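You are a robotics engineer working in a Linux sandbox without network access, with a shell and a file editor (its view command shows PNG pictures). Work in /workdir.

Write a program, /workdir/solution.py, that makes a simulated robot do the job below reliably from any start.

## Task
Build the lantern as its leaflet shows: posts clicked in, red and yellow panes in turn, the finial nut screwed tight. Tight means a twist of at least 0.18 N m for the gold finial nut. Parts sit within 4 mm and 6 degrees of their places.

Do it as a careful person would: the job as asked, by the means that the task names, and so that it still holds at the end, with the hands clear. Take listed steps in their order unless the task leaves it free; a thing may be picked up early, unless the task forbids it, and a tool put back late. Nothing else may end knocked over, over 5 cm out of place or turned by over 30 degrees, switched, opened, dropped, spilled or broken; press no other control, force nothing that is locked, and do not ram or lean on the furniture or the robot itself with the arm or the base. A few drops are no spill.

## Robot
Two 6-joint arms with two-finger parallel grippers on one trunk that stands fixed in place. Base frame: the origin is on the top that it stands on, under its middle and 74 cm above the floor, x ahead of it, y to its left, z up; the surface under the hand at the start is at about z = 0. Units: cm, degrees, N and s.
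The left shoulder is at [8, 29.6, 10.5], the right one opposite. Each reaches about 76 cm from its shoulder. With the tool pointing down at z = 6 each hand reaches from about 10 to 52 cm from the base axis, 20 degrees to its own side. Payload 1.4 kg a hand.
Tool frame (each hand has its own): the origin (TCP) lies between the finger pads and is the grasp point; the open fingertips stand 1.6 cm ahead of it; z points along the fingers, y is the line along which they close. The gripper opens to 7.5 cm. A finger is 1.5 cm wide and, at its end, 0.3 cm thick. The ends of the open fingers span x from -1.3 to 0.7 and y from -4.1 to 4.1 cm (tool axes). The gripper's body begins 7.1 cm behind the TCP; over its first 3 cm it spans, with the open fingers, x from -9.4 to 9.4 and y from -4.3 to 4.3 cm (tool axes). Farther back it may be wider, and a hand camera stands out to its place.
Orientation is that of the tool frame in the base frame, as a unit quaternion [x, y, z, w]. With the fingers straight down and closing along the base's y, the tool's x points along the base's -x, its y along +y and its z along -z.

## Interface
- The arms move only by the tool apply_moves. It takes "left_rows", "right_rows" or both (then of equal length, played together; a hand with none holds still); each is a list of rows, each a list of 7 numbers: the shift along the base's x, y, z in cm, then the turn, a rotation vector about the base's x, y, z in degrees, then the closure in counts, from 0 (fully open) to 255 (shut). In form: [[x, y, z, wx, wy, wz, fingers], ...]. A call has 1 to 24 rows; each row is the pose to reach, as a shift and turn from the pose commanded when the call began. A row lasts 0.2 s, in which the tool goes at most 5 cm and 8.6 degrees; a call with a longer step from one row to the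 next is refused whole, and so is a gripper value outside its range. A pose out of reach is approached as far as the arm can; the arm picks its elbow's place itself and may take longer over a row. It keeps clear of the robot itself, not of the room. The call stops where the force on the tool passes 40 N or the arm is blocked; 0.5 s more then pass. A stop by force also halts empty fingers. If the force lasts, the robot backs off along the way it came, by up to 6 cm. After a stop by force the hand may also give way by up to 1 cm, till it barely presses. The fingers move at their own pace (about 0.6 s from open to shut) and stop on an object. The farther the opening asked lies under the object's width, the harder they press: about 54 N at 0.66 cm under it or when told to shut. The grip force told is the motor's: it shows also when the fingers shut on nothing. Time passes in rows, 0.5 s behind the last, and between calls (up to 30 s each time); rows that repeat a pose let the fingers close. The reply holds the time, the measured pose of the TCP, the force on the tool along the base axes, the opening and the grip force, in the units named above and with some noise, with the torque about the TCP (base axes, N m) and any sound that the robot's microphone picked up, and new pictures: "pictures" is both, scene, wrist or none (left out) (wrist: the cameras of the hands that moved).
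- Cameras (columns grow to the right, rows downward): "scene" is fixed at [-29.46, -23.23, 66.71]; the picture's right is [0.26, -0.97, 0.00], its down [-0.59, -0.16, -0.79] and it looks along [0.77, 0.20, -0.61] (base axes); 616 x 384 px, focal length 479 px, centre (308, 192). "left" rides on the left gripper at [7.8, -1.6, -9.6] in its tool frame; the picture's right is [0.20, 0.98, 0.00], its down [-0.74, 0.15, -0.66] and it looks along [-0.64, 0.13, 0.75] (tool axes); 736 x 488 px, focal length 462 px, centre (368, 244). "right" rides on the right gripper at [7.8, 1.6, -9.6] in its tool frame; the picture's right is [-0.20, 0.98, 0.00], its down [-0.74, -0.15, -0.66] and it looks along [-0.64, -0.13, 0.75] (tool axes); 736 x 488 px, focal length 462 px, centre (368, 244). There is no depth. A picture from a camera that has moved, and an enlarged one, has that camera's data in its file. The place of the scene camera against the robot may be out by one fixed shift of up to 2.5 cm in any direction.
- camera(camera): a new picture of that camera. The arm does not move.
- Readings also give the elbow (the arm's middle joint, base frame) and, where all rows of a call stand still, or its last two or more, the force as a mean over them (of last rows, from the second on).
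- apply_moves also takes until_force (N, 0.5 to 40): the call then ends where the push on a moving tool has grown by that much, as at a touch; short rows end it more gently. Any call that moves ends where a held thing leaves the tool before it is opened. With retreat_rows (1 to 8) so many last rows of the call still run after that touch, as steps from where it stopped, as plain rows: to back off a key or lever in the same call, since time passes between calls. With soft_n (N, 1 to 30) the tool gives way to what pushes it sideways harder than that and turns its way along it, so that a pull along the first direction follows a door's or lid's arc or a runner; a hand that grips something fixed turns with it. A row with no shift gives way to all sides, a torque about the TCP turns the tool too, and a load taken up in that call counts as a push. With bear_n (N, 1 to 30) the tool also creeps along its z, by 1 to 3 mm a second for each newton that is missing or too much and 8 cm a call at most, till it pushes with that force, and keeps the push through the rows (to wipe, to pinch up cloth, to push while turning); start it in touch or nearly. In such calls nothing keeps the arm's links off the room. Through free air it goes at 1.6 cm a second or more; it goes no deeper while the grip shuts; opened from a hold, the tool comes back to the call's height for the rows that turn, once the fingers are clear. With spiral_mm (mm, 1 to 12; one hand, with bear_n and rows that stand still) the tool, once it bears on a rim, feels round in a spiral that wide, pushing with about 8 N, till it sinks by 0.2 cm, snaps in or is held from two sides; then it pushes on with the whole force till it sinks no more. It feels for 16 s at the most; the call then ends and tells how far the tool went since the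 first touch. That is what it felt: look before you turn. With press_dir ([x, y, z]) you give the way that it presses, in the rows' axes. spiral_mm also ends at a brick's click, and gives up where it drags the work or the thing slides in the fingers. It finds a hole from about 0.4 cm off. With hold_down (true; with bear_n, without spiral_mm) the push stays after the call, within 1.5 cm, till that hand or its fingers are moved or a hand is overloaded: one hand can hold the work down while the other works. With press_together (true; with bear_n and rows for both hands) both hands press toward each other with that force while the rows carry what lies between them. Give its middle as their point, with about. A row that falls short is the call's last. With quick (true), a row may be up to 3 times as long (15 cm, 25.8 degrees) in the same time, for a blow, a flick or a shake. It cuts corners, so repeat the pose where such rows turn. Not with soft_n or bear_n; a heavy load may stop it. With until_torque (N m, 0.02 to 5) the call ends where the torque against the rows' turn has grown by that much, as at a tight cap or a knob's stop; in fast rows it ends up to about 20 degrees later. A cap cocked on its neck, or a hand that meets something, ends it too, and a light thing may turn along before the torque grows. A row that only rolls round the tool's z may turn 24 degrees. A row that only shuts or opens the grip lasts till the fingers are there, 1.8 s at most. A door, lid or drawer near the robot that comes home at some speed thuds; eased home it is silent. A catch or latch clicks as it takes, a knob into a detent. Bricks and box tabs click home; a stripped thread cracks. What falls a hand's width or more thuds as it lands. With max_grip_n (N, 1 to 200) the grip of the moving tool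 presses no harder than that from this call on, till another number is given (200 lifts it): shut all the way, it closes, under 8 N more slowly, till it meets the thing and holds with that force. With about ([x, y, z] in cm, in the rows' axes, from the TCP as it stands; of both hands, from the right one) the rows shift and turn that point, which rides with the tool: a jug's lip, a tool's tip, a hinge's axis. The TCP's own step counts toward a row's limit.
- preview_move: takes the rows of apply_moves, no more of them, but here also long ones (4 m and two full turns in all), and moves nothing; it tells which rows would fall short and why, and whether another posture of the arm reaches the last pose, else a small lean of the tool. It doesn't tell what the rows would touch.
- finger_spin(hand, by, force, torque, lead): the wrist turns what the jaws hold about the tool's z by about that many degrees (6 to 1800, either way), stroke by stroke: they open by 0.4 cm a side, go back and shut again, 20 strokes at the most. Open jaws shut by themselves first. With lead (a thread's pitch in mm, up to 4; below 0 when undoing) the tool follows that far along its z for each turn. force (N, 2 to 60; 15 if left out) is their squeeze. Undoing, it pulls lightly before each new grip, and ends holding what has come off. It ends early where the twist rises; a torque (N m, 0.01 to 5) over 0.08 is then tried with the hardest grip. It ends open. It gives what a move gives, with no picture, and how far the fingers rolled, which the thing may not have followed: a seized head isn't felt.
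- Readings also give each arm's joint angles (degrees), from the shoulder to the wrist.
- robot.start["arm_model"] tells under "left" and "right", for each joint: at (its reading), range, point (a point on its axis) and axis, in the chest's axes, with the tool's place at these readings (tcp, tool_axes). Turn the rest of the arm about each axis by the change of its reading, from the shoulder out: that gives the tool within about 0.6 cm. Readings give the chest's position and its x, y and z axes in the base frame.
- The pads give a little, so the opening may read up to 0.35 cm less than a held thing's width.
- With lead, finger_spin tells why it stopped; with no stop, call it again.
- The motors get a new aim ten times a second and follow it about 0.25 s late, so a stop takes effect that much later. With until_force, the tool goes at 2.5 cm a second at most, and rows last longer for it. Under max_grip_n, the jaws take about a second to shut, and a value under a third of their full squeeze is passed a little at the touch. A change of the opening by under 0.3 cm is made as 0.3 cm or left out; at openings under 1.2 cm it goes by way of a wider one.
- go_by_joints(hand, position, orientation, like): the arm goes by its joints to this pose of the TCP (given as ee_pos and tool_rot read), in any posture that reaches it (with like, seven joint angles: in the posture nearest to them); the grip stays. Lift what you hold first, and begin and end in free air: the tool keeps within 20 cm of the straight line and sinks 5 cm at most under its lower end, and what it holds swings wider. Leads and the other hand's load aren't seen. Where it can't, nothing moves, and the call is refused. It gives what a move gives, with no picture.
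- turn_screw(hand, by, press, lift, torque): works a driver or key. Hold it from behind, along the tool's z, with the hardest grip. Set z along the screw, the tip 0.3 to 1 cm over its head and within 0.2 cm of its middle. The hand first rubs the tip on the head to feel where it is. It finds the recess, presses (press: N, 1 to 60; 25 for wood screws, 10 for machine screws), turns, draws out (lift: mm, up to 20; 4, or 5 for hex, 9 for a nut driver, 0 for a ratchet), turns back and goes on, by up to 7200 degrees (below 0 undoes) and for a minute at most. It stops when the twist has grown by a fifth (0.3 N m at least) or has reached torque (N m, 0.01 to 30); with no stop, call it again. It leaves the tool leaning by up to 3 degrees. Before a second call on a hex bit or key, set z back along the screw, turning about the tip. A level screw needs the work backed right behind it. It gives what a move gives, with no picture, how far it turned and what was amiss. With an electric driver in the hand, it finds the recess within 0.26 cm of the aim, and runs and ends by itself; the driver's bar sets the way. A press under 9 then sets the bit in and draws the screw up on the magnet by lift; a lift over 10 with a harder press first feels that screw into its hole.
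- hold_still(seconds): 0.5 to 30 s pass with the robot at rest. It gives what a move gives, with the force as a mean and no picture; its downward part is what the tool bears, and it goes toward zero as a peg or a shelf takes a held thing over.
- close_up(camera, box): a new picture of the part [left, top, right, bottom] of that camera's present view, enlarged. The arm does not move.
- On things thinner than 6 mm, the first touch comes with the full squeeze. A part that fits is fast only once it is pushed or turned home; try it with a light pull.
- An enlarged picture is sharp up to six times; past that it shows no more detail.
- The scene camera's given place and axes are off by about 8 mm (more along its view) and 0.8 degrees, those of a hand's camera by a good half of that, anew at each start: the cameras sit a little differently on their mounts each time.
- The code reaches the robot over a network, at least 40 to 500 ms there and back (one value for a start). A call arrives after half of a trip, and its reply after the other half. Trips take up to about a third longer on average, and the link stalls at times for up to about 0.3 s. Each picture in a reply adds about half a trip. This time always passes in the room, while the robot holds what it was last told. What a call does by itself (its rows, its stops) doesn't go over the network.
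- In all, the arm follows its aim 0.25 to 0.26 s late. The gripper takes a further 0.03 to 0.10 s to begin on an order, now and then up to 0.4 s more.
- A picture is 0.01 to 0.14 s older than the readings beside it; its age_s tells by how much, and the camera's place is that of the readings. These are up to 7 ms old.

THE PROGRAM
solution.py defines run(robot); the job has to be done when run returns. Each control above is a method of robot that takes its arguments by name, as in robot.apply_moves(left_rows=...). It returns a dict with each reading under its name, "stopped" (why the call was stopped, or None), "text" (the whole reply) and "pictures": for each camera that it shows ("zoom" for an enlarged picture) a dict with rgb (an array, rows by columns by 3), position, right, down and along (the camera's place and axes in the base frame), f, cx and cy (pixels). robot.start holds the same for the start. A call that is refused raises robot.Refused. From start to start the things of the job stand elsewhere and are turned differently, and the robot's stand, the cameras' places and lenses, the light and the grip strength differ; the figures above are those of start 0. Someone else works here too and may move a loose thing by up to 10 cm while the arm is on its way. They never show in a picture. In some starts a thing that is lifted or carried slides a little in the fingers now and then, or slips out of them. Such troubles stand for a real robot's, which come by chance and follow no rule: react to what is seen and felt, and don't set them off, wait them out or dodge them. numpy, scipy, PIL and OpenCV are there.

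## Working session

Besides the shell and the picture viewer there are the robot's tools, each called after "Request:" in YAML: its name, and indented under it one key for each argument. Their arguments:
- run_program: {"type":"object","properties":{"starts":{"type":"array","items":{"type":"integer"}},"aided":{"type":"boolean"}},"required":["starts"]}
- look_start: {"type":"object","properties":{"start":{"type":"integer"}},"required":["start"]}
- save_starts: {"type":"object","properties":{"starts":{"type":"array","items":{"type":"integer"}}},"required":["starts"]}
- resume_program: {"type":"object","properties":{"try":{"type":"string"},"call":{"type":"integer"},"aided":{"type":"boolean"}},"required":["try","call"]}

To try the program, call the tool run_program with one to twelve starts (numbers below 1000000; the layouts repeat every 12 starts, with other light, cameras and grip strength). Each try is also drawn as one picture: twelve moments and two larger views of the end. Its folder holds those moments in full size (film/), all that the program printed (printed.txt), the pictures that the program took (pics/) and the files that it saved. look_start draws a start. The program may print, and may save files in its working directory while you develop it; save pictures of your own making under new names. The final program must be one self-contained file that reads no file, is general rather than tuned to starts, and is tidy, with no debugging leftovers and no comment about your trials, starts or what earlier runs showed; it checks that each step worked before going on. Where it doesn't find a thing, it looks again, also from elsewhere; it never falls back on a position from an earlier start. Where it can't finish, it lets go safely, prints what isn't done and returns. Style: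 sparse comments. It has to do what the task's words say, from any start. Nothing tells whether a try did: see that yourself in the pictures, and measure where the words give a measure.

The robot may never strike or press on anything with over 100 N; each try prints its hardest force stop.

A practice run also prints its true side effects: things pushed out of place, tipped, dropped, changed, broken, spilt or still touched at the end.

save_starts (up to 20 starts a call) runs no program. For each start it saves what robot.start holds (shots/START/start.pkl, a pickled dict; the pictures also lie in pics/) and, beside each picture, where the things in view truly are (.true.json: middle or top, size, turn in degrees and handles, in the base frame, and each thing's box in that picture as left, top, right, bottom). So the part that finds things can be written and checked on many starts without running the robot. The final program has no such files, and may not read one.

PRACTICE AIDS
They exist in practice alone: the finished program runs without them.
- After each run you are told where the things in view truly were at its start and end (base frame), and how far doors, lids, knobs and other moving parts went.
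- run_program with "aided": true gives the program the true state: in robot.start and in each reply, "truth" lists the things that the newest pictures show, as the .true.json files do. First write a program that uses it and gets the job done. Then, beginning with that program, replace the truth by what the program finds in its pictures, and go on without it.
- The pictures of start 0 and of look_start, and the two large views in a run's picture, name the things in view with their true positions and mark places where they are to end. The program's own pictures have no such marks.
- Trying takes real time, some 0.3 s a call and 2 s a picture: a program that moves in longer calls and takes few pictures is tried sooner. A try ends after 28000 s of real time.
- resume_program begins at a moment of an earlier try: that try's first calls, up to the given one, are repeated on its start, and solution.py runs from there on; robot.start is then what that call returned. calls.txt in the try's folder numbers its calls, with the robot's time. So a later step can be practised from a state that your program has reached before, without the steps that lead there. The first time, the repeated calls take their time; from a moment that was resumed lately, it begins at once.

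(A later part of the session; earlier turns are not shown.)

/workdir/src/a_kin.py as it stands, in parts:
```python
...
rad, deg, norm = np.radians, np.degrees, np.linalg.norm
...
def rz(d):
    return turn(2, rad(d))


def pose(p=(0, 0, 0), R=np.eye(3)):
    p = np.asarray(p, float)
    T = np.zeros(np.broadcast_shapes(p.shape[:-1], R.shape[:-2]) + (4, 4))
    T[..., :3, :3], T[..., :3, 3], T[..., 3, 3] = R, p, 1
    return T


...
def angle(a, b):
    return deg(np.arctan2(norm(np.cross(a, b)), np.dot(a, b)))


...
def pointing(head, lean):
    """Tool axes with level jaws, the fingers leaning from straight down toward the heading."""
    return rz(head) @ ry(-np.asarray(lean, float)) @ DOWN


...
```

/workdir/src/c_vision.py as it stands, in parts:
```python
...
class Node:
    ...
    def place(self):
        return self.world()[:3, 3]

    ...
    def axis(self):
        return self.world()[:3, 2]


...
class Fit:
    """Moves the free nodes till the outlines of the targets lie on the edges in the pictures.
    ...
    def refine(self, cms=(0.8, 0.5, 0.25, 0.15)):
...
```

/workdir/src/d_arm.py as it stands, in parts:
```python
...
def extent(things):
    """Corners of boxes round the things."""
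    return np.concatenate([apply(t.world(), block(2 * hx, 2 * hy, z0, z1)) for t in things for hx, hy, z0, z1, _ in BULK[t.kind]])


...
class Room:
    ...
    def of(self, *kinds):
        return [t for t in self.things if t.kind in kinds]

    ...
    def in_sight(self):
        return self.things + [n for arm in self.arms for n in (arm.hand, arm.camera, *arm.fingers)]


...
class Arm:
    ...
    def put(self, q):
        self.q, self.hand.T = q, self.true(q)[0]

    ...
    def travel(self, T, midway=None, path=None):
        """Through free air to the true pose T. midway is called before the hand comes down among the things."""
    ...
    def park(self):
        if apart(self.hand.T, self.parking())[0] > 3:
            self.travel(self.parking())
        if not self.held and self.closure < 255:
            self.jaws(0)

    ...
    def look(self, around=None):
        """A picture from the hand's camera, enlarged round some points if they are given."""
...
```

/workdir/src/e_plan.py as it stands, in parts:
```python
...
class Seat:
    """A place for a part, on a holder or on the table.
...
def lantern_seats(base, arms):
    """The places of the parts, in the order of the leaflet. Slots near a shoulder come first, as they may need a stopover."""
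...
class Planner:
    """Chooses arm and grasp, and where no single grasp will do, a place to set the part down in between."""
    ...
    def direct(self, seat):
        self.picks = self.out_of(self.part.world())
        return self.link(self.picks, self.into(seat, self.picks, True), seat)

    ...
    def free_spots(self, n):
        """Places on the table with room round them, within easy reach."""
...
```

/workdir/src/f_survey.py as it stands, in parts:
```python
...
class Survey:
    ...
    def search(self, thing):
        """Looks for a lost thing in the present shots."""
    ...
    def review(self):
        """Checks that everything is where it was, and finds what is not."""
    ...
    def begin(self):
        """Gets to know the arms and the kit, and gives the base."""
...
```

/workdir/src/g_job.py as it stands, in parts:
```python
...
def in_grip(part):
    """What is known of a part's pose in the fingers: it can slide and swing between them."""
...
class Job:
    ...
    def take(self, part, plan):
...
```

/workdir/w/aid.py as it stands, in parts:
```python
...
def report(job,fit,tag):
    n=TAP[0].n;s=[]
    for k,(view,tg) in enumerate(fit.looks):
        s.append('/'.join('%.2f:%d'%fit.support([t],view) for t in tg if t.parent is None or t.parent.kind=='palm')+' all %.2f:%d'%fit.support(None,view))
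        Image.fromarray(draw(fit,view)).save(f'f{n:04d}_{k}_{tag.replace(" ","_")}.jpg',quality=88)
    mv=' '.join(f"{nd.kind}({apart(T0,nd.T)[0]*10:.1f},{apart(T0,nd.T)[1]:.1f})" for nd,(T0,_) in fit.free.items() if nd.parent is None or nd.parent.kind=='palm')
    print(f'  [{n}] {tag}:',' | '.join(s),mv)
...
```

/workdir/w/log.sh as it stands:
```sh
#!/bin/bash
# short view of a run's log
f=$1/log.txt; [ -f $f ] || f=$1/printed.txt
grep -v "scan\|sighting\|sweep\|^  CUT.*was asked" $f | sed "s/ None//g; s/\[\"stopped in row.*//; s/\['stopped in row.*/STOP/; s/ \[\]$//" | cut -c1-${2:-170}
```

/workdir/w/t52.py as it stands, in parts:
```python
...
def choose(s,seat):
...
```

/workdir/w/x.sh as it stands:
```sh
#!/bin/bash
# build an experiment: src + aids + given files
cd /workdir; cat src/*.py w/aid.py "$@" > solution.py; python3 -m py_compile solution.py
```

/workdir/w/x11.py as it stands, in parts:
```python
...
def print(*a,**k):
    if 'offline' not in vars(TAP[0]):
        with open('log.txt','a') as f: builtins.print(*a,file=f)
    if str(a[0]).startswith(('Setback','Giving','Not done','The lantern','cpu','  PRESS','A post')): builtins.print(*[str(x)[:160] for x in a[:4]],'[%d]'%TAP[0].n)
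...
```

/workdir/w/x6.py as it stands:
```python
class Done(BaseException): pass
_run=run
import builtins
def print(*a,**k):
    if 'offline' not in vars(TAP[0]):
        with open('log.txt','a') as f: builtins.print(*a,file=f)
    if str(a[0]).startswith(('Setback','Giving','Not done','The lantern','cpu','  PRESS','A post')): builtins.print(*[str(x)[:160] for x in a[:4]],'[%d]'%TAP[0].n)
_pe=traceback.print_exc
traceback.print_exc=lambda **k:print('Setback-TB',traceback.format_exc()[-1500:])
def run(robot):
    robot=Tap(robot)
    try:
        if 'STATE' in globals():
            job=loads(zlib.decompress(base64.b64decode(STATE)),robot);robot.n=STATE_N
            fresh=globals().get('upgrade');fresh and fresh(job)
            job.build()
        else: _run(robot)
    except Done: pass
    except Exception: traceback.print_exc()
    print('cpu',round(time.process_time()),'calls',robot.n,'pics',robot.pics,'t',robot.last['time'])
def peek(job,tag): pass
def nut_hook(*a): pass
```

Request:
run_program:
  starts: [133,134,136,139,141,143,142,140]

```text
start 133: the program ran to its end; ended at 1596 s after 933 calls; force stops 0; side effects: none; picture: runs/033_start133/film.png
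truly, at the start (base frame, cm): lantern base middle [19.8, -12.8, 7.2], turned 66.0 degrees; red lantern pane middle [28.9, -31.3, 5.1], turned -103.0 degrees; yellow lantern pane middle [26.9, -39.6, 5.1], turned -103.0 degrees; red lantern pane middle [34.2, -41.4, 5.1], turned -103.0 degrees; yellow lantern pane middle [36.2, -33.0, 5.1], turned -103.0 degrees; red lantern pane middle [43.5, -34.7, 5.1], turned -103.0 degrees; yellow lantern pane middle [41.5, -43.1, 5.1], turned -103.0 degrees; ring light middle [44.8, 6.5, 2.2], turned -24.0 degrees; lantern roof middle [47.3, -14.6, 1.9], turned -97.0 degrees; lantern post middle [18.2, 20.0, 5.3], turned -82.0 degrees; lantern post middle [19.2, 13.1, 5.3], turned -82.0 degrees; lantern post middle [25.1, 21.0, 5.3], turned -82.0 degrees; lantern post middle [26.1, 14.0, 5.3], turned -82.0 degrees; lantern post middle [32.1, 21.9, 5.3], turned -82.0 degrees; lantern post middle [33.0, 15.0, 5.3], turned -82.0 degrees; gold finial nut middle [14.4, 3.2, 1.3], turned 147.0 degrees
truly, at the end (base frame, cm): lantern base middle [20.0, -12.5, 7.2], turned 65.0 degrees; red lantern pane middle [14.3, -9.8, 5.7], turned 65.0 degrees; yellow lantern pane middle [19.5, -6.3, 5.7], turned -175.0 degrees; lantern roof middle [19.9, -12.5, 11.6], turned -56.0 degrees; lantern post middle [23.0, -6.0, 5.9], turned -85.0 degrees; lantern post middle [12.8, -13.1, 5.9], turned 165.0 degrees; lantern post middle [15.9, -6.6, 5.9], turned -157.0 degrees; gold finial nut middle [20.0, -12.5, 15.3], turned 3.0 degrees; fork carton middle [26.0, 29.4, 2.8], turned -90.0 degrees; short gold divider middle [26.0, 33.4, 1.8], turned 0.0 degrees; long gold divider middle [33.5, 36.9, 1.8], turned 0.0 degrees; divider holder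 middle [33.5, 32.7, 0.7], turned -90.0 degrees; pane holder middle [35.2, -37.2, 1.0], turned -103.0 degrees; short gold divider middle [41.0, 29.9, 1.8], turned 0.0 degrees; post holder middle [25.6, 17.5, 1.0], turned -82.0 degrees; short gold divider middle [41.0, 33.4, 1.8], turned 0.0 degrees
Setback: the nut slipped out of the fingers [697]
The lantern is built. [933]
cpu 113 calls 933 [933]

start 134: the program ran to its end; ended at 1317 s after 747 calls; force stops 0; side effects: none; picture: runs/033_start134/film.png
truly, at the start (base frame, cm): lantern base middle [20.2, -7.9, 7.2], turned -54.0 degrees; red lantern pane middle [25.9, -26.9, 5.1], turned -97.0 degrees; yellow lantern pane middle [24.8, -35.5, 5.1], turned -97.0 degrees; red lantern pane middle [32.3, -36.4, 5.1], turned -97.0 degrees; yellow lantern pane middle [33.3, -27.8, 5.1], turned -97.0 degrees; red lantern pane middle [40.8, -28.7, 5.1], turned -97.0 degrees; yellow lantern pane middle [39.7, -37.3, 5.1], turned -97.0 degrees; ring light middle [19.0, 13.1, 2.2], turned 45.0 degrees; lantern roof middle [42.7, -7.0, 1.9], turned -86.0 degrees; lantern post middle [29.5, 26.8, 5.3], turned -100.0 degrees; lantern post middle [28.3, 19.9, 5.3], turned -100.0 degrees; lantern post middle [36.4, 25.6, 5.3], turned -100.0 degrees; lantern post middle [35.2, 18.7, 5.3], turned -100.0 degrees; lantern post middle [43.3, 24.4, 5.3], turned -100.0 degrees; lantern post middle [42.1, 17.5, 5.3], turned -100.0 degrees; gold finial nut middle [4.4, 12.1, 1.3], turned -74.0 degrees
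truly, at the end (base frame, cm): lantern base middle [20.0, -8.2, 7.2], turned -55.0 degrees; yellow lantern pane middle [25.5, -10.7, 5.7], turned 65.0 degrees; red lantern pane middle [25.3, -4.4, 5.7], turned -55.0 degrees; yellow lantern pane middle [19.5, -2.2, 5.7], turned -175.0 degrees; lantern roof middle [20.1, -8.3, 11.6], turned -55.0 degrees; lantern post middle [27.2, -7.5, 5.9], turned -149.0 degrees; lantern post middle [15.9, -2.4, 5.9], turned 169.0 degrees; lantern post middle [23.0, -1.7, 5.9], turned -145.0 degrees; gold finial nut middle [20.0, -8.2, 15.3], turned 18.0 degrees; fork carton middle [21.0, 34.4, 2.8], turned -90.0 degrees; pane holder middle [32.8, -32.1, 1.0], turned -97.0 degrees; short gold divider middle [21.0, 38.4, 1.8], turned 0.0 degrees; short gold divider middle [36.0, 34.9, 1.8], turned 0.0 degrees; divider holder middle [28.5, 37.7, 0.7], turned -90.0 degrees; long gold divider middle [28.5, 41.9, 1.8], turned 0.0 degrees; short gold divider middle [36.0, 38.4, 1.8], turned 0.0 degrees
The lantern is built. [747]
cpu 96 calls 747 [747]

start 136: the program ran to its end; ended at 1263 s after 788 calls; force stops 0; side effects: none; picture: runs/033_start136/film.png
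truly, at the start (base frame, cm): lantern base middle [23.4, -10.6, 7.2], turned 94.0 degrees; red lantern pane middle [29.9, -33.0, 5.1], turned -89.0 degrees; yellow lantern pane middle [30.0, -41.6, 5.1], turned -89.0 degrees; red lantern pane middle [37.5, -41.5, 5.1], turned -89.0 degrees; yellow lantern pane middle [37.4, -32.9, 5.1], turned -89.0 degrees; red lantern pane middle [44.9, -32.8, 5.1], turned -89.0 degrees; yellow lantern pane middle [45.0, -41.4, 5.1], turned -89.0 degrees; ring light middle [49.8, 14.5, 2.2], turned -154.0 degrees; lantern roof middle [47.8, -15.4, 1.9], turned -100.0 degrees; lantern post middle [26.4, 20.6, 5.3], turned -91.0 degrees; lantern post middle [26.3, 13.6, 5.3], turned -91.0 degrees; lantern post middle [33.4, 20.4, 5.3], turned -91.0 degrees; lantern post middle [33.3, 13.4, 5.3], turned -91.0 degrees; lantern post middle [40.4, 20.3, 5.3], turned -91.0 degrees; lantern post middle [40.3, 13.3, 5.3], turned -91.0 degrees; gold finial nut middle [44.3, 2.8, 1.3], turned 176.0 degrees
truly, at the end (base frame, cm): lantern base middle [22.9, -10.8, 7.2], turned 94.0 degrees; lantern roof middle [23.0, -10.8, 11.6], turned -86.0 degrees; gold finial nut middle [22.9, -10.8, 15.3], turned -50.0 degrees; fork carton middle [31.0, 29.4, 2.8], turned -90.0 degrees; short gold divider middle [31.0, 33.4, 1.8], turned 0.0 degrees; long gold divider middle [38.5, 36.9, 1.8], turned 0.0 degrees; pane holder middle [37.4, -37.2, 1.0], turned -89.0 degrees; divider holder middle [38.5, 32.7, 0.7], turned -90.0 degrees; post holder middle [33.4, 17.0, 1.0], turned -91.0 degrees; short gold divider middle [46.0, 29.9, 1.8], turned 0.0 degrees; short gold divider middle [46.0, 33.4, 1.8], turned 0.0 degrees; long red box middle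 [31.5, 58.4, 1.7], turned -90.0 degrees
Setback: the ring is not seen where it was [56]
The lantern is built. [788]
cpu 89 calls 788 [788]

start 139: the program ran to its end; ended at 1623 s after 929 calls; force stops 0; side effects: none; picture: runs/033_start139/film.png
truly, at the start (base frame, cm): lantern base middle [32.0, -11.0, 7.2], turned -90.0 degrees; red lantern pane middle [36.1, -26.1, 5.1], turned -102.0 degrees; yellow lantern pane middle [34.3, -34.5, 5.1], turned -102.0 degrees; red lantern pane middle [41.7, -36.1, 5.1], turned -102.0 degrees; yellow lantern pane middle [43.5, -27.7, 5.1], turned -102.0 degrees; red lantern pane middle [50.8, -29.3, 5.1], turned -102.0 degrees; yellow lantern pane middle [49.0, -37.7, 5.1], turned -102.0 degrees; ring light middle [16.7, -4.5, 2.2], turned 152.0 degrees; lantern roof middle [50.7, -10.6, 1.9], turned -90.0 degrees; lantern post middle [29.2, 22.1, 5.3], turned -108.0 degrees; lantern post middle [27.0, 15.5, 5.3], turned -108.0 degrees; lantern post middle [35.8, 19.9, 5.3], turned -108.0 degrees; lantern post middle [33.6, 13.3, 5.3], turned -108.0 degrees; lantern post middle [42.5, 17.7, 5.3], turned -108.0 degrees; lantern post middle [40.2, 11.1, 5.3], turned -108.0 degrees; gold finial nut middle [54.6, 17.9, 1.3], turned -147.0 degrees
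truly, at the end (base frame, cm): lantern base middle [30.2, -3.2, 7.2], turned -90.0 degrees; yellow lantern pane middle [27.2, 2.2, 5.7], turned -150.0 degrees; lantern roof middle [30.3, -3.3, 11.6], turned -90.0 degrees; lantern post middle [24.0, 0.5, 5.9], turned 180.0 degrees; lantern post middle [30.3, 4.0, 5.9], turned -108.0 degrees; gold finial nut middle [30.2, -3.2, 15.3], turned -81.0 degrees; fork carton middle [31.0, 34.4, 2.8], turned -90.0 degrees; short gold divider middle [31.0, 38.4, 1.8], turned 0.0 degrees; divider holder middle [38.5, 37.7, 0.7], turned -90.0 degrees; long gold divider middle [38.5, 41.9, 1.8], turned 0.0 degrees; post holder middle [34.7, 16.6, 1.0], turned -108.0 degrees; pane holder middle [42.6, -31.9, 1.0], turned -102.0 degrees; short gold divider middle [46.0, 34.9, 1.8], turned 0.0 degrees; short gold divider middle [46.0, 38.4, 1.8], turned 0.0 degrees
Setback: the left arm was stopped on its way [495]
Setback: the nut slipped out of the fingers [700]
The lantern is built. [929]
cpu 116 calls 929 [929]

start 141: the program ran to its end; ended at 1403 s after 782 calls; force stops 0; side effects: none; picture: runs/033_start141/film.png
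truly, at the start (base frame, cm): lantern base middle [20.9, -9.4, 7.2], turned -140.0 degrees; red lantern pane middle [23.7, -27.6, 5.1], turned -95.0 degrees; yellow lantern pane middle [23.0, -36.2, 5.1], turned -95.0 degrees; red lantern pane middle [30.5, -36.8, 5.1], turned -95.0 degrees; yellow lantern pane middle [31.2, -28.2, 5.1], turned -95.0 degrees; red lantern pane middle [38.6, -28.8, 5.1], turned -95.0 degrees; yellow lantern pane middle [37.9, -37.4, 5.1], turned -95.0 degrees; ring light middle [14.3, 9.7, 2.2], turned -109.0 degrees; lantern roof middle [46.7, -11.1, 1.9], turned -95.0 degrees; lantern post middle [28.2, 25.3, 5.3], turned -104.0 degrees; lantern post middle [26.5, 18.5, 5.3], turned -104.0 degrees; lantern post middle [35.0, 23.6, 5.3], turned -104.0 degrees; lantern post middle [33.3, 16.8, 5.3], turned -104.0 degrees; lantern post middle [41.8, 22.0, 5.3], turned -104.0 degrees; lantern post middle [40.1, 15.2, 5.3], turned -104.0 degrees; gold finial nut middle [51.4, 4.1, 1.3], turned -100.0 degrees
truly, at the end (base frame, cm): lantern base middle [20.9, -9.1, 7.2], turned -140.0 degrees; yellow lantern pane middle [17.0, -4.3, 5.7], turned 40.0 degrees; red lantern pane middle [23.1, -3.3, 5.7], turned 160.0 degrees; lantern roof middle [20.9, -9.0, 11.6], turned -79.0 degrees; lantern post middle [26.5, -4.5, 5.9], turned -150.0 degrees; lantern post middle [19.7, -2.0, 5.9], turned -111.0 degrees; gold finial nut middle [20.9, -9.1, 15.3], turned -60.0 degrees; fork carton middle [26.0, 34.4, 2.8], turned -90.0 degrees; pane holder middle [30.8, -32.5, 1.0], turned -95.0 degrees; short gold divider middle [26.0, 38.4, 1.8], turned 0.0 degrees; post holder middle [34.2, 20.2, 1.0], turned -104.0 degrees; divider holder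 middle [33.5, 37.7, 0.7], turned -90.0 degrees; long gold divider middle [33.5, 41.9, 1.8], turned 0.0 degrees; short gold divider middle [41.0, 34.9, 1.8], turned 0.0 degrees; short gold divider middle [41.0, 38.4, 1.8], turned 0.0 degrees
The lantern is built. [782]
cpu 92 calls 782 [782]

start 143: the program ran to its end; ended at 1418 s after 867 calls; force stops 0; side effects: none; picture: runs/033_start143/film.png
truly, at the start (base frame, cm): lantern base middle [36.0, -7.0, 7.2], turned -14.0 degrees; red lantern pane middle [52.5, -5.3, 5.1], turned -3.0 degrees; yellow lantern pane middle [61.1, -5.8, 5.1], turned -3.0 degrees; red lantern pane middle [61.5, 1.7, 5.1], turned -3.0 degrees; yellow lantern pane middle [52.9, 2.2, 5.1], turned -3.0 degrees; red lantern pane middle [53.4, 9.7, 5.1], turned -3.0 degrees; yellow lantern pane middle [61.9, 9.2, 5.1], turned -3.0 degrees; ring light middle [3.1, 14.7, 2.2], turned 36.0 degrees; lantern roof middle [34.2, 16.7, 1.9], turned -1.0 degrees; lantern post middle [13.0, 0.5, 5.3], turned 4.0 degrees; lantern post middle [20.0, 0.9, 5.3], turned 4.0 degrees; lantern post middle [12.5, 7.5, 5.3], turned 4.0 degrees; lantern post middle [19.5, 7.9, 5.3], turned 4.0 degrees; lantern post middle [12.0, 14.5, 5.3], turned 4.0 degrees; lantern post middle [19.0, 14.9, 5.3], turned 4.0 degrees; gold finial nut middle [16.2, -10.0, 1.3], turned 152.0 degrees
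truly, at the end (base frame, cm): lantern base middle [36.0, -6.9, 7.2], turned -14.0 degrees; red lantern pane middle [37.4, -1.1, 5.7], turned -14.0 degrees; yellow lantern pane middle [31.5, -2.5, 5.7], turned 46.0 degrees; yellow lantern pane middle [34.4, -12.9, 5.7], turned -15.0 degrees; ring light middle [36.1, -6.9, 4.8], turned -88.0 degrees; lantern roof middle [35.9, -6.9, 11.6], turned -14.0 degrees; lantern post middle [41.0, -1.8, 5.9], turned -24.0 degrees; lantern post middle [29.0, -5.1, 5.9], turned 27.0 degrees; lantern post middle [34.0, 0.0, 5.9], turned -14.0 degrees; gold finial nut middle [36.0, -6.9, 15.3], turned -39.0 degrees; lantern leaflet middle [36.0, 37.1, 13.3], turned 0.0 degrees; post holder middle [16.0, 7.7, 1.0], turned 4.0 degrees
The lantern is built. [867]
cpu 105 calls 867 [867]

start 142: the program ran to its end; ended at 1238 s after 814 calls; force stops 0; side effects: none; picture: runs/033_start142/film.png
truly, at the start (base frame, cm): lantern base middle [22.9, -9.8, 7.2], turned 79.0 degrees; red lantern pane middle [36.2, -27.3, 5.1], turned -96.0 degrees; yellow lantern pane middle [35.3, -35.9, 5.1], turned -96.0 degrees; red lantern pane middle [42.8, -36.7, 5.1], turned -96.0 degrees; yellow lantern pane middle [43.7, -28.1, 5.1], turned -96.0 degrees; red lantern pane middle [51.1, -28.9, 5.1], turned -96.0 degrees; yellow lantern pane middle [50.2, -37.4, 5.1], turned -96.0 degrees; ring light middle [57.2, 16.0, 2.2], turned 59.0 degrees; lantern roof middle [51.4, -9.0, 1.9], turned -85.0 degrees; lantern post middle [23.6, 24.0, 5.3], turned -115.0 degrees; lantern post middle [20.6, 17.6, 5.3], turned -115.0 degrees; lantern post middle [29.9, 21.0, 5.3], turned -115.0 degrees; lantern post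 middle [27.0, 14.7, 5.3], turned -115.0 degrees; lantern post middle [36.3, 18.1, 5.3], turned -115.0 degrees; lantern post middle [33.4, 11.7, 5.3], turned -115.0 degrees; gold finial nut middle [36.0, -7.7, 1.3], turned 101.0 degrees
truly, at the end (base frame, cm): lantern base middle [23.3, -9.3, 7.2], turned 75.0 degrees; lantern roof middle [23.3, -9.4, 11.6], turned -44.0 degrees; gold finial nut middle [23.3, -9.3, 15.3], turned 104.0 degrees; fork carton middle [31.0, 34.4, 2.8], turned -90.0 degrees; post holder middle [28.5, 17.9, 1.0], turned -115.0 degrees; divider holder middle [38.5, 37.7, 0.7], turned -90.0 degrees; pane holder middle [43.2, -32.4, 1.0], turned -96.0 degrees; short gold divider middle [46.0, 34.9, 1.8], turned 0.0 degrees; short gold divider middle [46.0, 38.4, 1.8], turned 0.0 degrees
The lantern is built. [814]
cpu 95 calls 814 [814]

start 140: the program ran to its end; ended at 1388 s after 863 calls; force stops 0; side effects: none; picture: runs/033_start140/film.png
truly, at the start (base frame, cm): lantern base middle [16.1, -10.5, 7.2], turned 90.0 degrees; red lantern pane middle [21.6, -29.4, 5.1], turned -82.0 degrees; yellow lantern pane middle [22.8, -37.9, 5.1], turned -82.0 degrees; red lantern pane middle [30.2, -36.9, 5.1], turned -82.0 degrees; yellow lantern pane middle [29.0, -28.4, 5.1], turned -82.0 degrees; red lantern pane middle [36.5, -27.3, 5.1], turned -82.0 degrees; yellow lantern pane middle [37.6, -35.9, 5.1], turned -82.0 degrees; ring light middle [9.9, 3.2, 2.2], turned -1.0 degrees; lantern roof middle [40.5, -5.7, 1.9], turned 174.0 degrees; lantern post middle [26.1, 22.0, 5.3], turned -78.0 degrees; lantern post middle [27.6, 15.1, 5.3], turned -78.0 degrees; lantern post middle [33.0, 23.4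, 5.3], turned -78.0 degrees; lantern post middle [34.4, 16.6, 5.3], turned -78.0 degrees; lantern post middle [39.8, 24.9, 5.3], turned -78.0 degrees; lantern post middle [41.3, 18.1, 5.3], turned -78.0 degrees; gold finial nut middle [49.0, 12.4, 1.3], turned -16.0 degrees
truly, at the end (base frame, cm): lantern base middle [16.1, -9.9, 7.2], turned 89.0 degrees; red lantern pane middle [19.4, -4.5, 5.7], turned 149.0 degrees; yellow lantern pane middle [13.1, -4.4, 5.7], turned 28.0 degrees; lantern roof middle [16.2, -9.8, 11.6], turned -152.0 degrees; lantern post middle [10.0, -6.1, 5.9], turned -128.0 degrees; lantern post middle [16.3, -2.6, 5.9], turned -151.0 degrees; gold finial nut middle [16.1, -9.8, 15.3], turned 121.0 degrees; fork carton middle [21.0, 34.4, 2.8], turned -90.0 degrees; pane holder middle [29.6, -32.6, 1.0], turned -82.0 degrees; short gold divider middle [21.0, 38.4, 1.8], turned 0.0 degrees; short gold divider middle [36.0, 34.9, 1.8], turned 0.0 degrees; divider holder middle [28.5, 37.7, 0.7], turned -90.0 degrees; long gold divider middle [28.5, 41.9, 1.8], turned 0.0 degrees; short gold divider middle [36.0, 38.4, 1.8], turned 0.0 degrees; post holder middle [33.7, 20.0, 1.0], turned -78.0 degrees
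Setback: the nut slipped out of the fingers [659]
The lantern is built. [863]
cpu 132 calls 863 [863]
```

```bash
cd /workdir; for s in 133 139 140; do echo == $s; w/log.sh runs/033_start$s 330 | grep -B7 -A9 "^Setback: the nut"; done
```

```text
== 133
  [683] lower -0.1 at [-0.03  0.09 -0.2 ] left lag [ 1.3 -1.1  2.3] F [ 2.2 -0.8  0.8] tq [0.04 0.01 0.01] w 2.64
CHECKPOINT 685 t=1059
NUT  [ 20.3 -12.5  14. ] 8.8 left lean 25.0 25.0
  [690] fix nut: 0.98:116 all 0.98:116 palm(7.4,0.1) nut(7.2,1.3)
  [693] fix nut: 0.98:118 all 0.98:118 palm(0.6,0.0) nut(0.5,0.6)
  [695] closed left lag [0.8 1.8 0. ] F [-1.5  0.5  1.7] tq [0.   0.01 0.  ] w 2.52
  CUT left 697 q [-44.  14.  93.  25.  -9.  -7.] tcp [38.93 -3.51 14.12] cam [29.65  4.25 16.24] elbow [12.0, 24.21, 36.11] F [ 0.5 -0.6 -0.5] ["left joints allow a turn about the tool's z of: [120.0, -110.0]", 'stopped in row 5 (left hand): the held thing left the tool; the commanded pose is now the measured one']
Setback: the nut slipped out of the fingers
  review base 0.78 [0.4 0.2] [0.3 0.9]
  review pane rack 0.94 [0.4 0.4]
  review post rack 0.95 [0.3 0.2]
CHECKPOINT 718 t=1132
NUT DETOUR [ 42. -18.   0.] 3.7 right lean 1.0 1.0
  [721] glance nut: 0.99:110 all 0.99:110 palm(3.9,0.4) nut(2.6,0.7)
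  [723] fix nut: 0.98:121 all 0.98:121 palm(5.0,0.4) nut(2.0,0.8)
  [726] fix nut: 0.99:119 all 0.99:119 palm(0.9,0.1) nut(0.3,0.2)
  [728] closed right lag [-0.   0.8  1.3] F [1.5 1.2 2.2] tq [0.02 0.03 0.  ] w 2.55
== 139
  [685] lower -0.1 at [ 0.22 -0.48  0.49] left lag [ 0.5 -2.3  9.2] F [-1.6  3.9  5.1] tq [0.11 0.06 0.  ] w 2.7
CHECKPOINT 687 t=1069
NUT  [29.9 -3.  14. ] 9.0 right lean 20.0 20.0
  [694] fix nut: 0.97:111 all 0.97:111 palm(5.0,0.3) nut(5.0,2.1)
  [696] fix nut: 0.96:114 all 0.96:114 palm(1.2,0.0) nut(0.5,1.0)
  [698] closed right lag [0.4 0.1 0.5] F [0.6 0.3 0.1] tq [ 0.    0.01 -0.01] w 2.7
  CUT right 700 q [ 23. -28. 124.  37. -16.  38.] tcp [ 33.76 -20.    17.7 ] cam [ 21.82 -16.09  19.3 ] elbow [-3.49, -34.1, 33.8] F [ 1.3 -1.3  0.3] ["right joints allow a turn about the tool's z of: [80.0, -170.0]", 'heard: thud', 'stopped in row 6 (right hand): the held thing left the tool; the commanded pose is now the measu
Setback: the nut slipped out of the fingers
  review base 0.86 [0. 0.] [0.9]
  review pane rack 0.92 [0.4 0.2]
  review post rack 0.91 [0.3 0. ]
  seat nut [29.89 -2.97 13.99] 0.17020564725061677
CHECKPOINT 744 t=1201
NUT DETOUR [ 24. -24.   0.] 4.6 right lean 11.0 6.0
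  [748] fix nut: 0.98:89 all 0.98:89 palm(1.5,0.5) nut(0.9,0.3)
  [751] fix nut: 0.96:93 all 0.96:93 palm(1.1,0.1) nut(1.0,0.6)
  [753] closed right lag [-2.5 -2.1 -0.4] F [ 0.4 -0.4  0.3] tq [ 0.    0.01 -0.02] w 2.64
== 140
  [643] lower -0.1 at [ 0.05  0.07 -0.28] right lag [-0.1  0.6  2.2] F [0.2 0.5 1.4] tq [ 0.04 -0.01  0.03] w 2.54
CHECKPOINT 645 t=955
NUT  [ 16.8 -11.   14. ] 8.6 left lean 25.0 25.0
  [651] fix nut: 0.96:110 all 0.96:110 palm(4.3,0.1) nut(2.4,4.9)
  [653] fix nut: 0.90:119 all 0.90:119 palm(1.1,0.0) nut(1.0,4.7)
  [657] closed left lag [ 2.2 -1.  -1. ] F [ 0.3 -0.1  0. ] tq [0.05 0.   0.01] w 2.62
  CUT left 659 q [-51.  26.  71.  58.   8. -11.] tcp [35.66 -5.6  14.04] cam [25.44  1.07 18.28] elbow [14.48, 19.61, 34.29] F [ 0.8  0.  -0.1] ["left joints allow a turn about the tool's z of: [130.0, -110.0]", 'stopped in row 4 (left hand): the held thing left the tool; the commanded pose is now the measured one']
Setback: the nut slipped out of the fingers
  review base 0.79 [0.3 0.1] [0.8]
  review pane rack 0.89 [0.2 0.3]
  review post rack 0.89 [0.3 0. ]
CHECKPOINT 680 t=1029
NUT DETOUR [36.  2.  0.] 6.5 right lean 40.0 34.0
  [684] fix nut: 0.75:79 all 0.75:79 palm(4.1,0.0) nut(2.5,0.9)
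  [687] fix nut: 0.72:91 all 0.72:91 palm(1.4,0.0) nut(0.2,0.3)
  [691] closed right lag [ 1.7 -1.4  0.4] F [3.4 1.8 0.1] tq [-0.05  0.09  0.01] w 2.62
  [696] lower -0.1 at [-0.03 -0.02 -0.02] right lag [-1.2 -0.2  2.8] F [-0.2  0.1  0.9] tq [-0.01  0.05 -0.02] w 2.54
```

```bash
cd /workdir; w/log.sh runs/033_start139 520 | grep -B8 -A8 "^Setback: the left"; for s in 133 134 136 139 140 141 142 143; do echo == $s; w/log.sh runs/033_start$s 140 | grep -A4 "^NUT DETOUR" | grep "NUT\|closed"; done
```

```text
  confirm yellow [ 0.95 78.79] 0.21 0.2
CHECKPOINT 480 t=763
YELLOW  [26.6  2.4  1.1] 10.0 right lean 15.0 15.0
  [484] fix pane rack: 1.00:87 all 0.99:163 palm(3.8,0.4) pane rack(0.3,0.1)
  [487] fix pane rack: 1.00:109 all 0.98:203 palm(0.9,0.1) pane rack(0.5,0.2)
  [491] closed right lag [-0.4  0.6  1.5] F [ 1.5 -0.2  2.5] tq [0.03 0.03 0.01] w 0.34
  watch 134 13.3 [[ 6. 26. 21.]] [ -4. -27. 136.  81. -58.  24.]
  CUT left 495 q [ -4. -27. 134.  80. -60.  20.] tcp [13.38 16.05 16.76] cam [ 6.03 25.32 21.72] elbow [-4.1, 30.7, 33.9] F [0.4 0.3 1.4] ["left hand out of reach, approached as far as the arm can: row 14 (row 14: the arm would meet the robot's body; short by 1.4 cm and 2.0 degrees)", "left joints allow a turn about the tool's z of: [0.0, -80.0]"]
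Setback: the left arm was stopped on its way
  review base 0.86 [0.1 0.2] [1.  1.  1.  0.8 0.8 1.  0.8 0.7 0.5 0.9]
  review pane rack 0.96 [0.6 0.5] [1.]
  review post rack 0.88 [0.2 0.4]
  review roof 0.91 [0.1 0. ]
  review nut 0.87 [0.1 0.2]
CHECKPOINT 516 t=841
  [518] glance base: 0.86:120/0.96:77 all 0.88:389 palm(6.0,0.4) yellow(5.5,2.6) base(0.3,0.2)
  watch 149 13.5 [[11. 30. 23.]] [  2. -29. 115.  80. -38.  31.]
== 133
NUT DETOUR [38.  2.  0.] 5.8 left lean 40.0 34.0
  [678] closed left lag [-0.2 -0.1  0.2] F [-0.1  0.   0.9] tq [ 0.01 -0.01  0.03] w 2.67
NUT DETOUR [ 42. -18.   0.] 3.7 right lean 1.0 1.0
  [728] closed right lag [-0.   0.8  1.3] F [1.5 1.2 2.2] tq [0.02 0.03 0.  ] w 2.55
NUT DETOUR [38.  2.  0.] 7.5 left lean 40.0 34.0
  [746] closed left lag [ 1.3 -0.6  2.4] F [-7.7  9.2  0.9] tq [-0.06 -0.02 -0.02] w 2.55
== 134
NUT DETOUR [42. -8.  0.] 4.2 right lean 28.0 19.0
  [575] closed right lag [-0.6 -2.1  0.4] F [-1.2 -6.2 -0.4] tq [0.05 0.05 0.02] w 2.55
NUT DETOUR [42. -8.  0.] 6.9 right lean 39.0 34.0
  [590] closed right lag [-1.7  1.3  2.8] F [0.8 0.4 0.1] tq [-0.02 -0.02 -0.04] w 2.55
== 136
NUT DETOUR [ 46. -10.   0.] 6.9 right lean 39.0 34.0
  [630] closed right lag [-0.7  0.3  2.5] F [-5.2 -5.  -0.7] tq [ 0.02 -0.09  0.  ] w 2.72
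== 139
NUT DETOUR [ 24. -24.   0.] 3.6 left lean 31.0 44.0
  [680] closed left lag [-0.8  0.  -0. ] F [-0.4  0.2  0.8] tq [-0.08  0.06 -0.02] w 2.7
NUT DETOUR [ 24. -24.   0.] 4.6 right lean 11.0 6.0
  [753] closed right lag [-2.5 -2.1 -0.4] F [ 0.4 -0.4  0.3] tq [ 0.    0.01 -0.02] w 2.64
NUT DETOUR [ 24. -24.   0.] 6.9 right lean 39.0 34.0
  [768] closed right lag [-0.8  1.5  0.2] F [-1.1 -0.9 -0.2] tq [-0.01 -0.01  0.01] w 2.54
== 140
NUT DETOUR [38. -6.  0.] 2.1 left lean 36.0 31.0
  [618] closed left lag [ 0.  -0.2  0.8] F [ 0.8 -0.4  1.8] tq [0.02 0.03 0.  ] w 2.56
NUT DETOUR [38. -6.  0.] 6.4 right lean 39.0 34.0
  [638] closed right lag [-1.3 -0.4  0.6] F [1.3 0.1 2. ] tq [-0.08  0.03 -0.05] w 2.54
NUT DETOUR [36.  2.  0.] 6.5 right lean 40.0 34.0
  [691] closed right lag [ 1.7 -1.4  0.4] F [3.4 1.8 0.1] tq [-0.05  0.09  0.01] w 2.62
== 141
NUT DETOUR [42.  2.  0.] 6.5 right lean 40.0 34.0
  [626] closed right lag [ 0.9 -0.3  0.7] F [3.2 0.9 1.7] tq [-0.05  0.03  0.  ] w 2.54
== 142
NUT DETOUR [48. 10.  0.] 2.7 left lean 49.0 34.0
  [648] closed left lag [2.9 0.3 4. ] F [ 5.6 -1.2  4.3] tq [ 0.08 -0.05  0.07] w 2.92
== 143
NUT DETOUR [42. 18.  0.] 4.6 left lean 17.0 14.0
  [693] closed left lag [ 0.5 -1.1 -0.9] F [ 0.  -5.4  0. ] tq [0.   0.   0.04] w 2.72
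NUT DETOUR [ 16. -10.   0.] 6.8 right lean 39.0 34.0
  [711] closed right lag [ 0.5  0.  -0.1] F [-1.3 -2.8 -1.1] tq [ 0.08 -0.01  0.02] w 2.55
```

```bash
cd /workdir; cat > w/t54.py <<'E'
# per carry: how far the part had moved in the fingers, summed over the sightings till the first hover
import re,sys,glob,os
for run in sorted(sum((glob.glob(f'runs/{p}*') for p in sys.argv[1:]),[])):
    f=run+'/log.txt' if os.path.exists(run+'/log.txt') else run+'/printed.txt'
    out=[];cur=None
    for l in open(f):
        if ' closed ' in l: cur=[]
        elif cur is not None and re.search(r'(fix|glance) ',l):
            m=re.search(r'palm\([^)]*\) (ring|post|red|yellow|roof|nut)\(([\d.]+),([\d.]+)\)',l)
            if m and ' fix ' in l: cur.append((m[1],float(m[2]),float(m[3])))
        elif cur is not None and 'slipped' in l: out.append('OUT');cur=None
        elif cur and ' lower ' in l or cur and ' touch ' in l:
            out.append(cur[0][0][:2]+'%.0f'%max(c[1] for c in cur));cur=None
    print(run[5:],' '.join(out))
E
python3 w/t54.py 028 031 033
```

```text
028_start113 ri2 po0 po0 po1 po1 po3 po2 re1 re1 re1 ye2 ye1 ye2 ro3 nu1
028_start114 ri1 po3 po1 po0 po1 po2 po0 re2 re0 re1 ye1 ye1 ye3 ro1 nu1
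028_start119 ri1 po0 po0 po1 po1 po1 po1 re1 re1 re4 re1 ye2 ye1 ye2 ro1 nu4
031_start120 ri0 po1 po0 po0 po0 po1 po3 re1 re1 re1 re2 ye2 ye2 ye1 ro1 nu3
031_start123 ri1 po1 po0 po1 po1 po1 po2 re0 re1 re2 re2 ye1 ye0 ye1 ye1 ro1 nu1
031_start127 ri1 po2 po2 po1 po1 po0 po2 re6 OUT re1 re2
031_start128 ri0 po1 po1 po2 po1 po1 po1 re1 re1 re1 ye2 ye7 ye1 ye1 ye5 ro1 ro1 nu2
031_start130 ri1 po0 po1 po1 po0 po2 po1 re0 re1 re1 re1 re1 ye1 ye1 ye3 ye0 ye1 ro1 nu3
033_start133 ri0 po1 po1 po1 po1 po3 po0 re1 re2 re1 re1 ye1 ye1 ye1 ye4 ro1 OUT nu2
033_start134 ri1 po0 po0 po1 po1 po1 po1 re1 re4 re3 ye1 ye8 ye11 ye4 ro1 nu1
033_start136 ri2 po1 po0 po0 po1 po2 po1 re5 re1 re1 ye2 ye1 ye2 ro1 nu1
033_start139 ri1 po1 po1 po1 po1 po1 po2 re1 re1 re2 re4 ye4 ye6 ye0 ye1 ro0 OUT nu1
033_start140 ri1 po1 po1 po1 po0 po3 po1 re1 re1 re1 ye4 ye2 ye2 ye6 ro1 OUT nu2
033_start141 ri1 po1 po2 po1 po1 po1 po1 re2 re1 re1 ye2 ye1 ye0 ye1 ye1 ro1 nu2
033_start142 ri1 po1 po1 po2 po1 po1 po1 re1 re1 re1 re1 re2 ye0 ye0 ye2 ye1 ye2 ro1 nu1
033_start143 ri1 po0 po1 po1 po1 po1 po2 re2 re4 re2 re1 ye2 ye3 ye2 ro1 nu2
```

```bash
cd /workdir; cat w/x6.py > w/x12.py; cat >> w/x12.py <<'E'
def _run(robot):
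    job=Job(robot);room=job.room;job.base=job.survey.begin();job.steps=lantern_seats(job.base,room.arms)
    def where(arm,tag):
        nut=arm.held;v=arm.look(extent([nut]));T0=nut.T.copy()
        fit=Fit([(v,[nut])],{nut:in_grip(nut)},room.in_sight());fit.refine((0.8,0.5,0.25,0.15));report(job,fit,tag)
        print('  in hand',tag,T0[:3,3].round(2),nut.T[:3,3].round(2),round(angle(T0[:3,2],nut.T[:3,2]),1),'w',arm.width,'z',arm.hand.place[2].round(1));nut.T=T0
    done=0
    for it in range(14):
        try:
            nut=room.of('nut')[0];p=Planner(room,nut)
            if nut.axis[2]<.5:
                part,job.plan=job.choose(job.steps[-1]);print('DETOUR',job.plan.arm.name);job.take(part,job.plan);job.put(part,job.plan);continue
            spots=p.free_spots(3)
            job.plan=plan=max((p.direct(Seat('nut',None,pose(s),[(0,0,3),(0,0,1)])) for s in spots if norm(s-nut.place)>3),key=lambda x:x.score);arm=plan.arm
            print('CARRY',done,arm.name,round(plan.score,1),nut.place.round(1));job.take(nut,plan)
            if done%2: where(arm,'lifted')
            arm.travel(pose(arm.root*(1,1,0)+rz(arm.ahead-np.sign(arm.root[1])*25)@(27,0,20),pointing(arm.ahead-np.sign(arm.root[1])*25,30)));where(arm,'carried')
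            job.put(nut,plan);done+=1
            if done==6: break
        except Trouble as t:
            print('Setback',t);job.park(*room.arms);job.survey.review()
    print('The lantern test: carries',done)
E
w/x.sh w/x12.py
```

```text
(no output)
```

Request:
run_program:
  starts: [133,140,141]
  aided: true

```text
start 133: the program ran to its end; ended at 570 s after 269 calls; force stops 0; side effects: none; picture: runs/034_start133/film.png
truly, at the start (base frame, cm): lantern base middle [19.8, -12.8, 7.2], turned 66.0 degrees; red lantern pane middle [28.9, -31.3, 5.1], turned -103.0 degrees; yellow lantern pane middle [26.9, -39.6, 5.1], turned -103.0 degrees; red lantern pane middle [34.2, -41.4, 5.1], turned -103.0 degrees; yellow lantern pane middle [36.2, -33.0, 5.1], turned -103.0 degrees; red lantern pane middle [43.5, -34.7, 5.1], turned -103.0 degrees; yellow lantern pane middle [41.5, -43.1, 5.1], turned -103.0 degrees; ring light middle [44.8, 6.5, 2.2], turned -24.0 degrees; lantern roof middle [47.3, -14.6, 1.9], turned -97.0 degrees; lantern post middle [18.2, 20.0, 5.3], turned -82.0 degrees; lantern post middle [19.2, 13.1, 5.3], turned -82.0 degrees; lantern post middle [25.1, 21.0, 5.3], turned -82.0 degrees; lantern post middle [26.1, 14.0, 5.3], turned -82.0 degrees; lantern post middle [32.1, 21.9, 5.3], turned -82.0 degrees; lantern post middle [33.0, 15.0, 5.3], turned -82.0 degrees; gold finial nut middle [14.4, 3.2, 1.3], turned 147.0 degrees
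truly, at the end (base frame, cm): lantern base middle [19.8, -12.8, 7.2], turned 66.0 degrees; red lantern pane middle [28.9, -31.3, 5.1], turned -103.0 degrees; yellow lantern pane middle [26.9, -39.6, 5.1], turned -103.0 degrees; red lantern pane middle [34.2, -41.4, 5.1], turned -103.0 degrees; yellow lantern pane middle [36.2, -33.0, 5.1], turned -103.0 degrees; red lantern pane middle [43.5, -34.7, 5.1], turned -103.0 degrees; yellow lantern pane middle [41.5, -43.1, 5.1], turned -103.0 degrees; ring light middle [44.8, 6.5, 2.2], turned -24.0 degrees; lantern roof middle [47.3, -14.6, 1.9], turned -97.0 degrees; lantern post middle [18.2, 20.0, 5.3], turned -82.0 degrees; lantern post middle [19.2, 13.1, 5.3], turned -82.0 degrees; lantern post middle [25.1, 21.0, 5.3], turned -82.0 degrees; lantern post middle [26.1, 14.0, 5.3], turned -82.0 degrees; lantern post middle [32.1, 21.9, 5.3], turned -82.0 degrees; lantern post middle [33.0, 15.0, 5.3], turned -82.0 degrees; gold finial nut middle [31.7, 3.0, 1.9], turned -53.0 degrees
Setback the nut slipped out of the fingers [128]
Setback the nut is not seen where it was [176]
The lantern test: carries 6 [269]
cpu 104 calls 269 [269]

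start 140: the program ran to its end; ended at 347 s after 191 calls; force stops 0; side effects: none; picture: runs/034_start140/film.png
truly, at the start (base frame, cm): lantern base middle [16.1, -10.5, 7.2], turned 90.0 degrees; red lantern pane middle [21.6, -29.4, 5.1], turned -82.0 degrees; yellow lantern pane middle [22.8, -37.9, 5.1], turned -82.0 degrees; red lantern pane middle [30.2, -36.9, 5.1], turned -82.0 degrees; yellow lantern pane middle [29.0, -28.4, 5.1], turned -82.0 degrees; red lantern pane middle [36.5, -27.3, 5.1], turned -82.0 degrees; yellow lantern pane middle [37.6, -35.9, 5.1], turned -82.0 degrees; ring light middle [9.9, 3.2, 2.2], turned -1.0 degrees; lantern roof middle [40.5, -5.7, 1.9], turned 174.0 degrees; lantern post middle [26.1, 22.0, 5.3], turned -78.0 degrees; lantern post middle [27.6, 15.1, 5.3], turned -78.0 degrees; lantern post middle [33.0, 23.4, 5.3], turned -78.0 degrees; lantern post middle [34.4, 16.6, 5.3], turned -78.0 degrees; lantern post middle [39.8, 24.9, 5.3], turned -78.0 degrees; lantern post middle [41.3, 18.1, 5.3], turned -78.0 degrees; gold finial nut middle [49.0, 12.4, 1.3], turned -16.0 degrees
truly, at the end (base frame, cm): lantern base middle [16.1, -10.5, 7.2], turned 90.0 degrees; red lantern pane middle [21.6, -29.4, 5.1], turned -82.0 degrees; yellow lantern pane middle [22.8, -37.9, 5.1], turned -82.0 degrees; red lantern pane middle [30.2, -36.9, 5.1], turned -82.0 degrees; yellow lantern pane middle [29.0, -28.4, 5.1], turned -82.0 degrees; red lantern pane middle [36.5, -27.3, 5.1], turned -82.0 degrees; yellow lantern pane middle [37.6, -35.9, 5.1], turned -82.0 degrees; lantern roof middle [40.5, -5.7, 1.9], turned 174.0 degrees; lantern post middle [26.1, 22.0, 5.3], turned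 -78.0 degrees; lantern post middle [27.6, 15.1, 5.3], turned -78.0 degrees; lantern post middle [33.0, 23.4, 5.3], turned -78.0 degrees; lantern post middle [34.4, 16.6, 5.3], turned -78.0 degrees; lantern post middle [39.8, 24.9, 5.3], turned -78.0 degrees; lantern post middle [41.3, 18.1, 5.3], turned -78.0 degrees; gold finial nut middle [18.7, 8.7, 1.9], turned -14.0 degrees; post holder middle [33.7, 20.0, 1.0], turned -78.0 degrees
The lantern test: carries 6 [191]
cpu 88 calls 191 [191]

start 141: the program ran to its end; ended at 753 s after 335 calls; force stops 4, the hardest at 40 N; side effects: none; picture: runs/034_start141/film.png
truly, at the start (base frame, cm): lantern base middle [20.9, -9.4, 7.2], turned -140.0 degrees; red lantern pane middle [23.7, -27.6, 5.1], turned -95.0 degrees; yellow lantern pane middle [23.0, -36.2, 5.1], turned -95.0 degrees; red lantern pane middle [30.5, -36.8, 5.1], turned -95.0 degrees; yellow lantern pane middle [31.2, -28.2, 5.1], turned -95.0 degrees; red lantern pane middle [38.6, -28.8, 5.1], turned -95.0 degrees; yellow lantern pane middle [37.9, -37.4, 5.1], turned -95.0 degrees; ring light middle [14.3, 9.7, 2.2], turned -109.0 degrees; lantern roof middle [46.7, -11.1, 1.9], turned -95.0 degrees; lantern post middle [28.2, 25.3, 5.3], turned -104.0 degrees; lantern post middle [26.5, 18.5, 5.3], turned -104.0 degrees; lantern post middle [35.0, 23.6, 5.3], turned -104.0 degrees; lantern post middle [33.3, 16.8, 5.3], turned -104.0 degrees; lantern post middle [41.8, 22.0, 5.3], turned -104.0 degrees; lantern post middle [40.1, 15.2, 5.3], turned -104.0 degrees; gold finial nut middle [51.4, 4.1, 1.3], turned -100.0 degrees
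truly, at the end (base frame, cm): lantern base middle [20.9, -9.4, 7.2], turned -140.0 degrees; red lantern pane middle [23.7, -27.6, 5.1], turned -95.0 degrees; yellow lantern pane middle [23.0, -36.2, 5.1], turned -95.0 degrees; red lantern pane middle [30.5, -36.8, 5.1], turned -95.0 degrees; yellow lantern pane middle [31.2, -28.2, 5.1], turned -95.0 degrees; ring light middle [14.3, 9.7, 2.2], turned -109.0 degrees; lantern roof middle [46.7, -11.1, 1.9], turned -95.0 degrees; lantern post middle [28.2, 25.3, 5.3], turned -104.0 degrees; lantern post middle [26.5, 18.5, 5.3], turned -104.0 degrees; lantern post middle [35.0, 23.6, 5.3], turned -104.0 degrees; lantern post middle [33.3, 16.8, 5.3], turned -104.0 degrees; lantern post middle [41.8, 22.0, 5.3], turned -104.0 degrees; lantern post middle [40.1, 15.2, 5.3], turned -104.0 degrees; gold finial nut middle [35.4, 4.6, 1.9], turned 178.0 degrees; post holder middle [34.2, 20.2, 1.0], turned -104.0 degrees; fork carton middle [26.0, 34.4, 2.8], turned -90.0 degrees
Setback the fingers did not get the nut [80]
Setback the fingers did not get the nut [118]
Setback the fingers did not get the nut [154]
Setback the fingers did not get the nut [189]
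The lantern test: carries 6 [335]
cpu 81 calls 335 [335]
```

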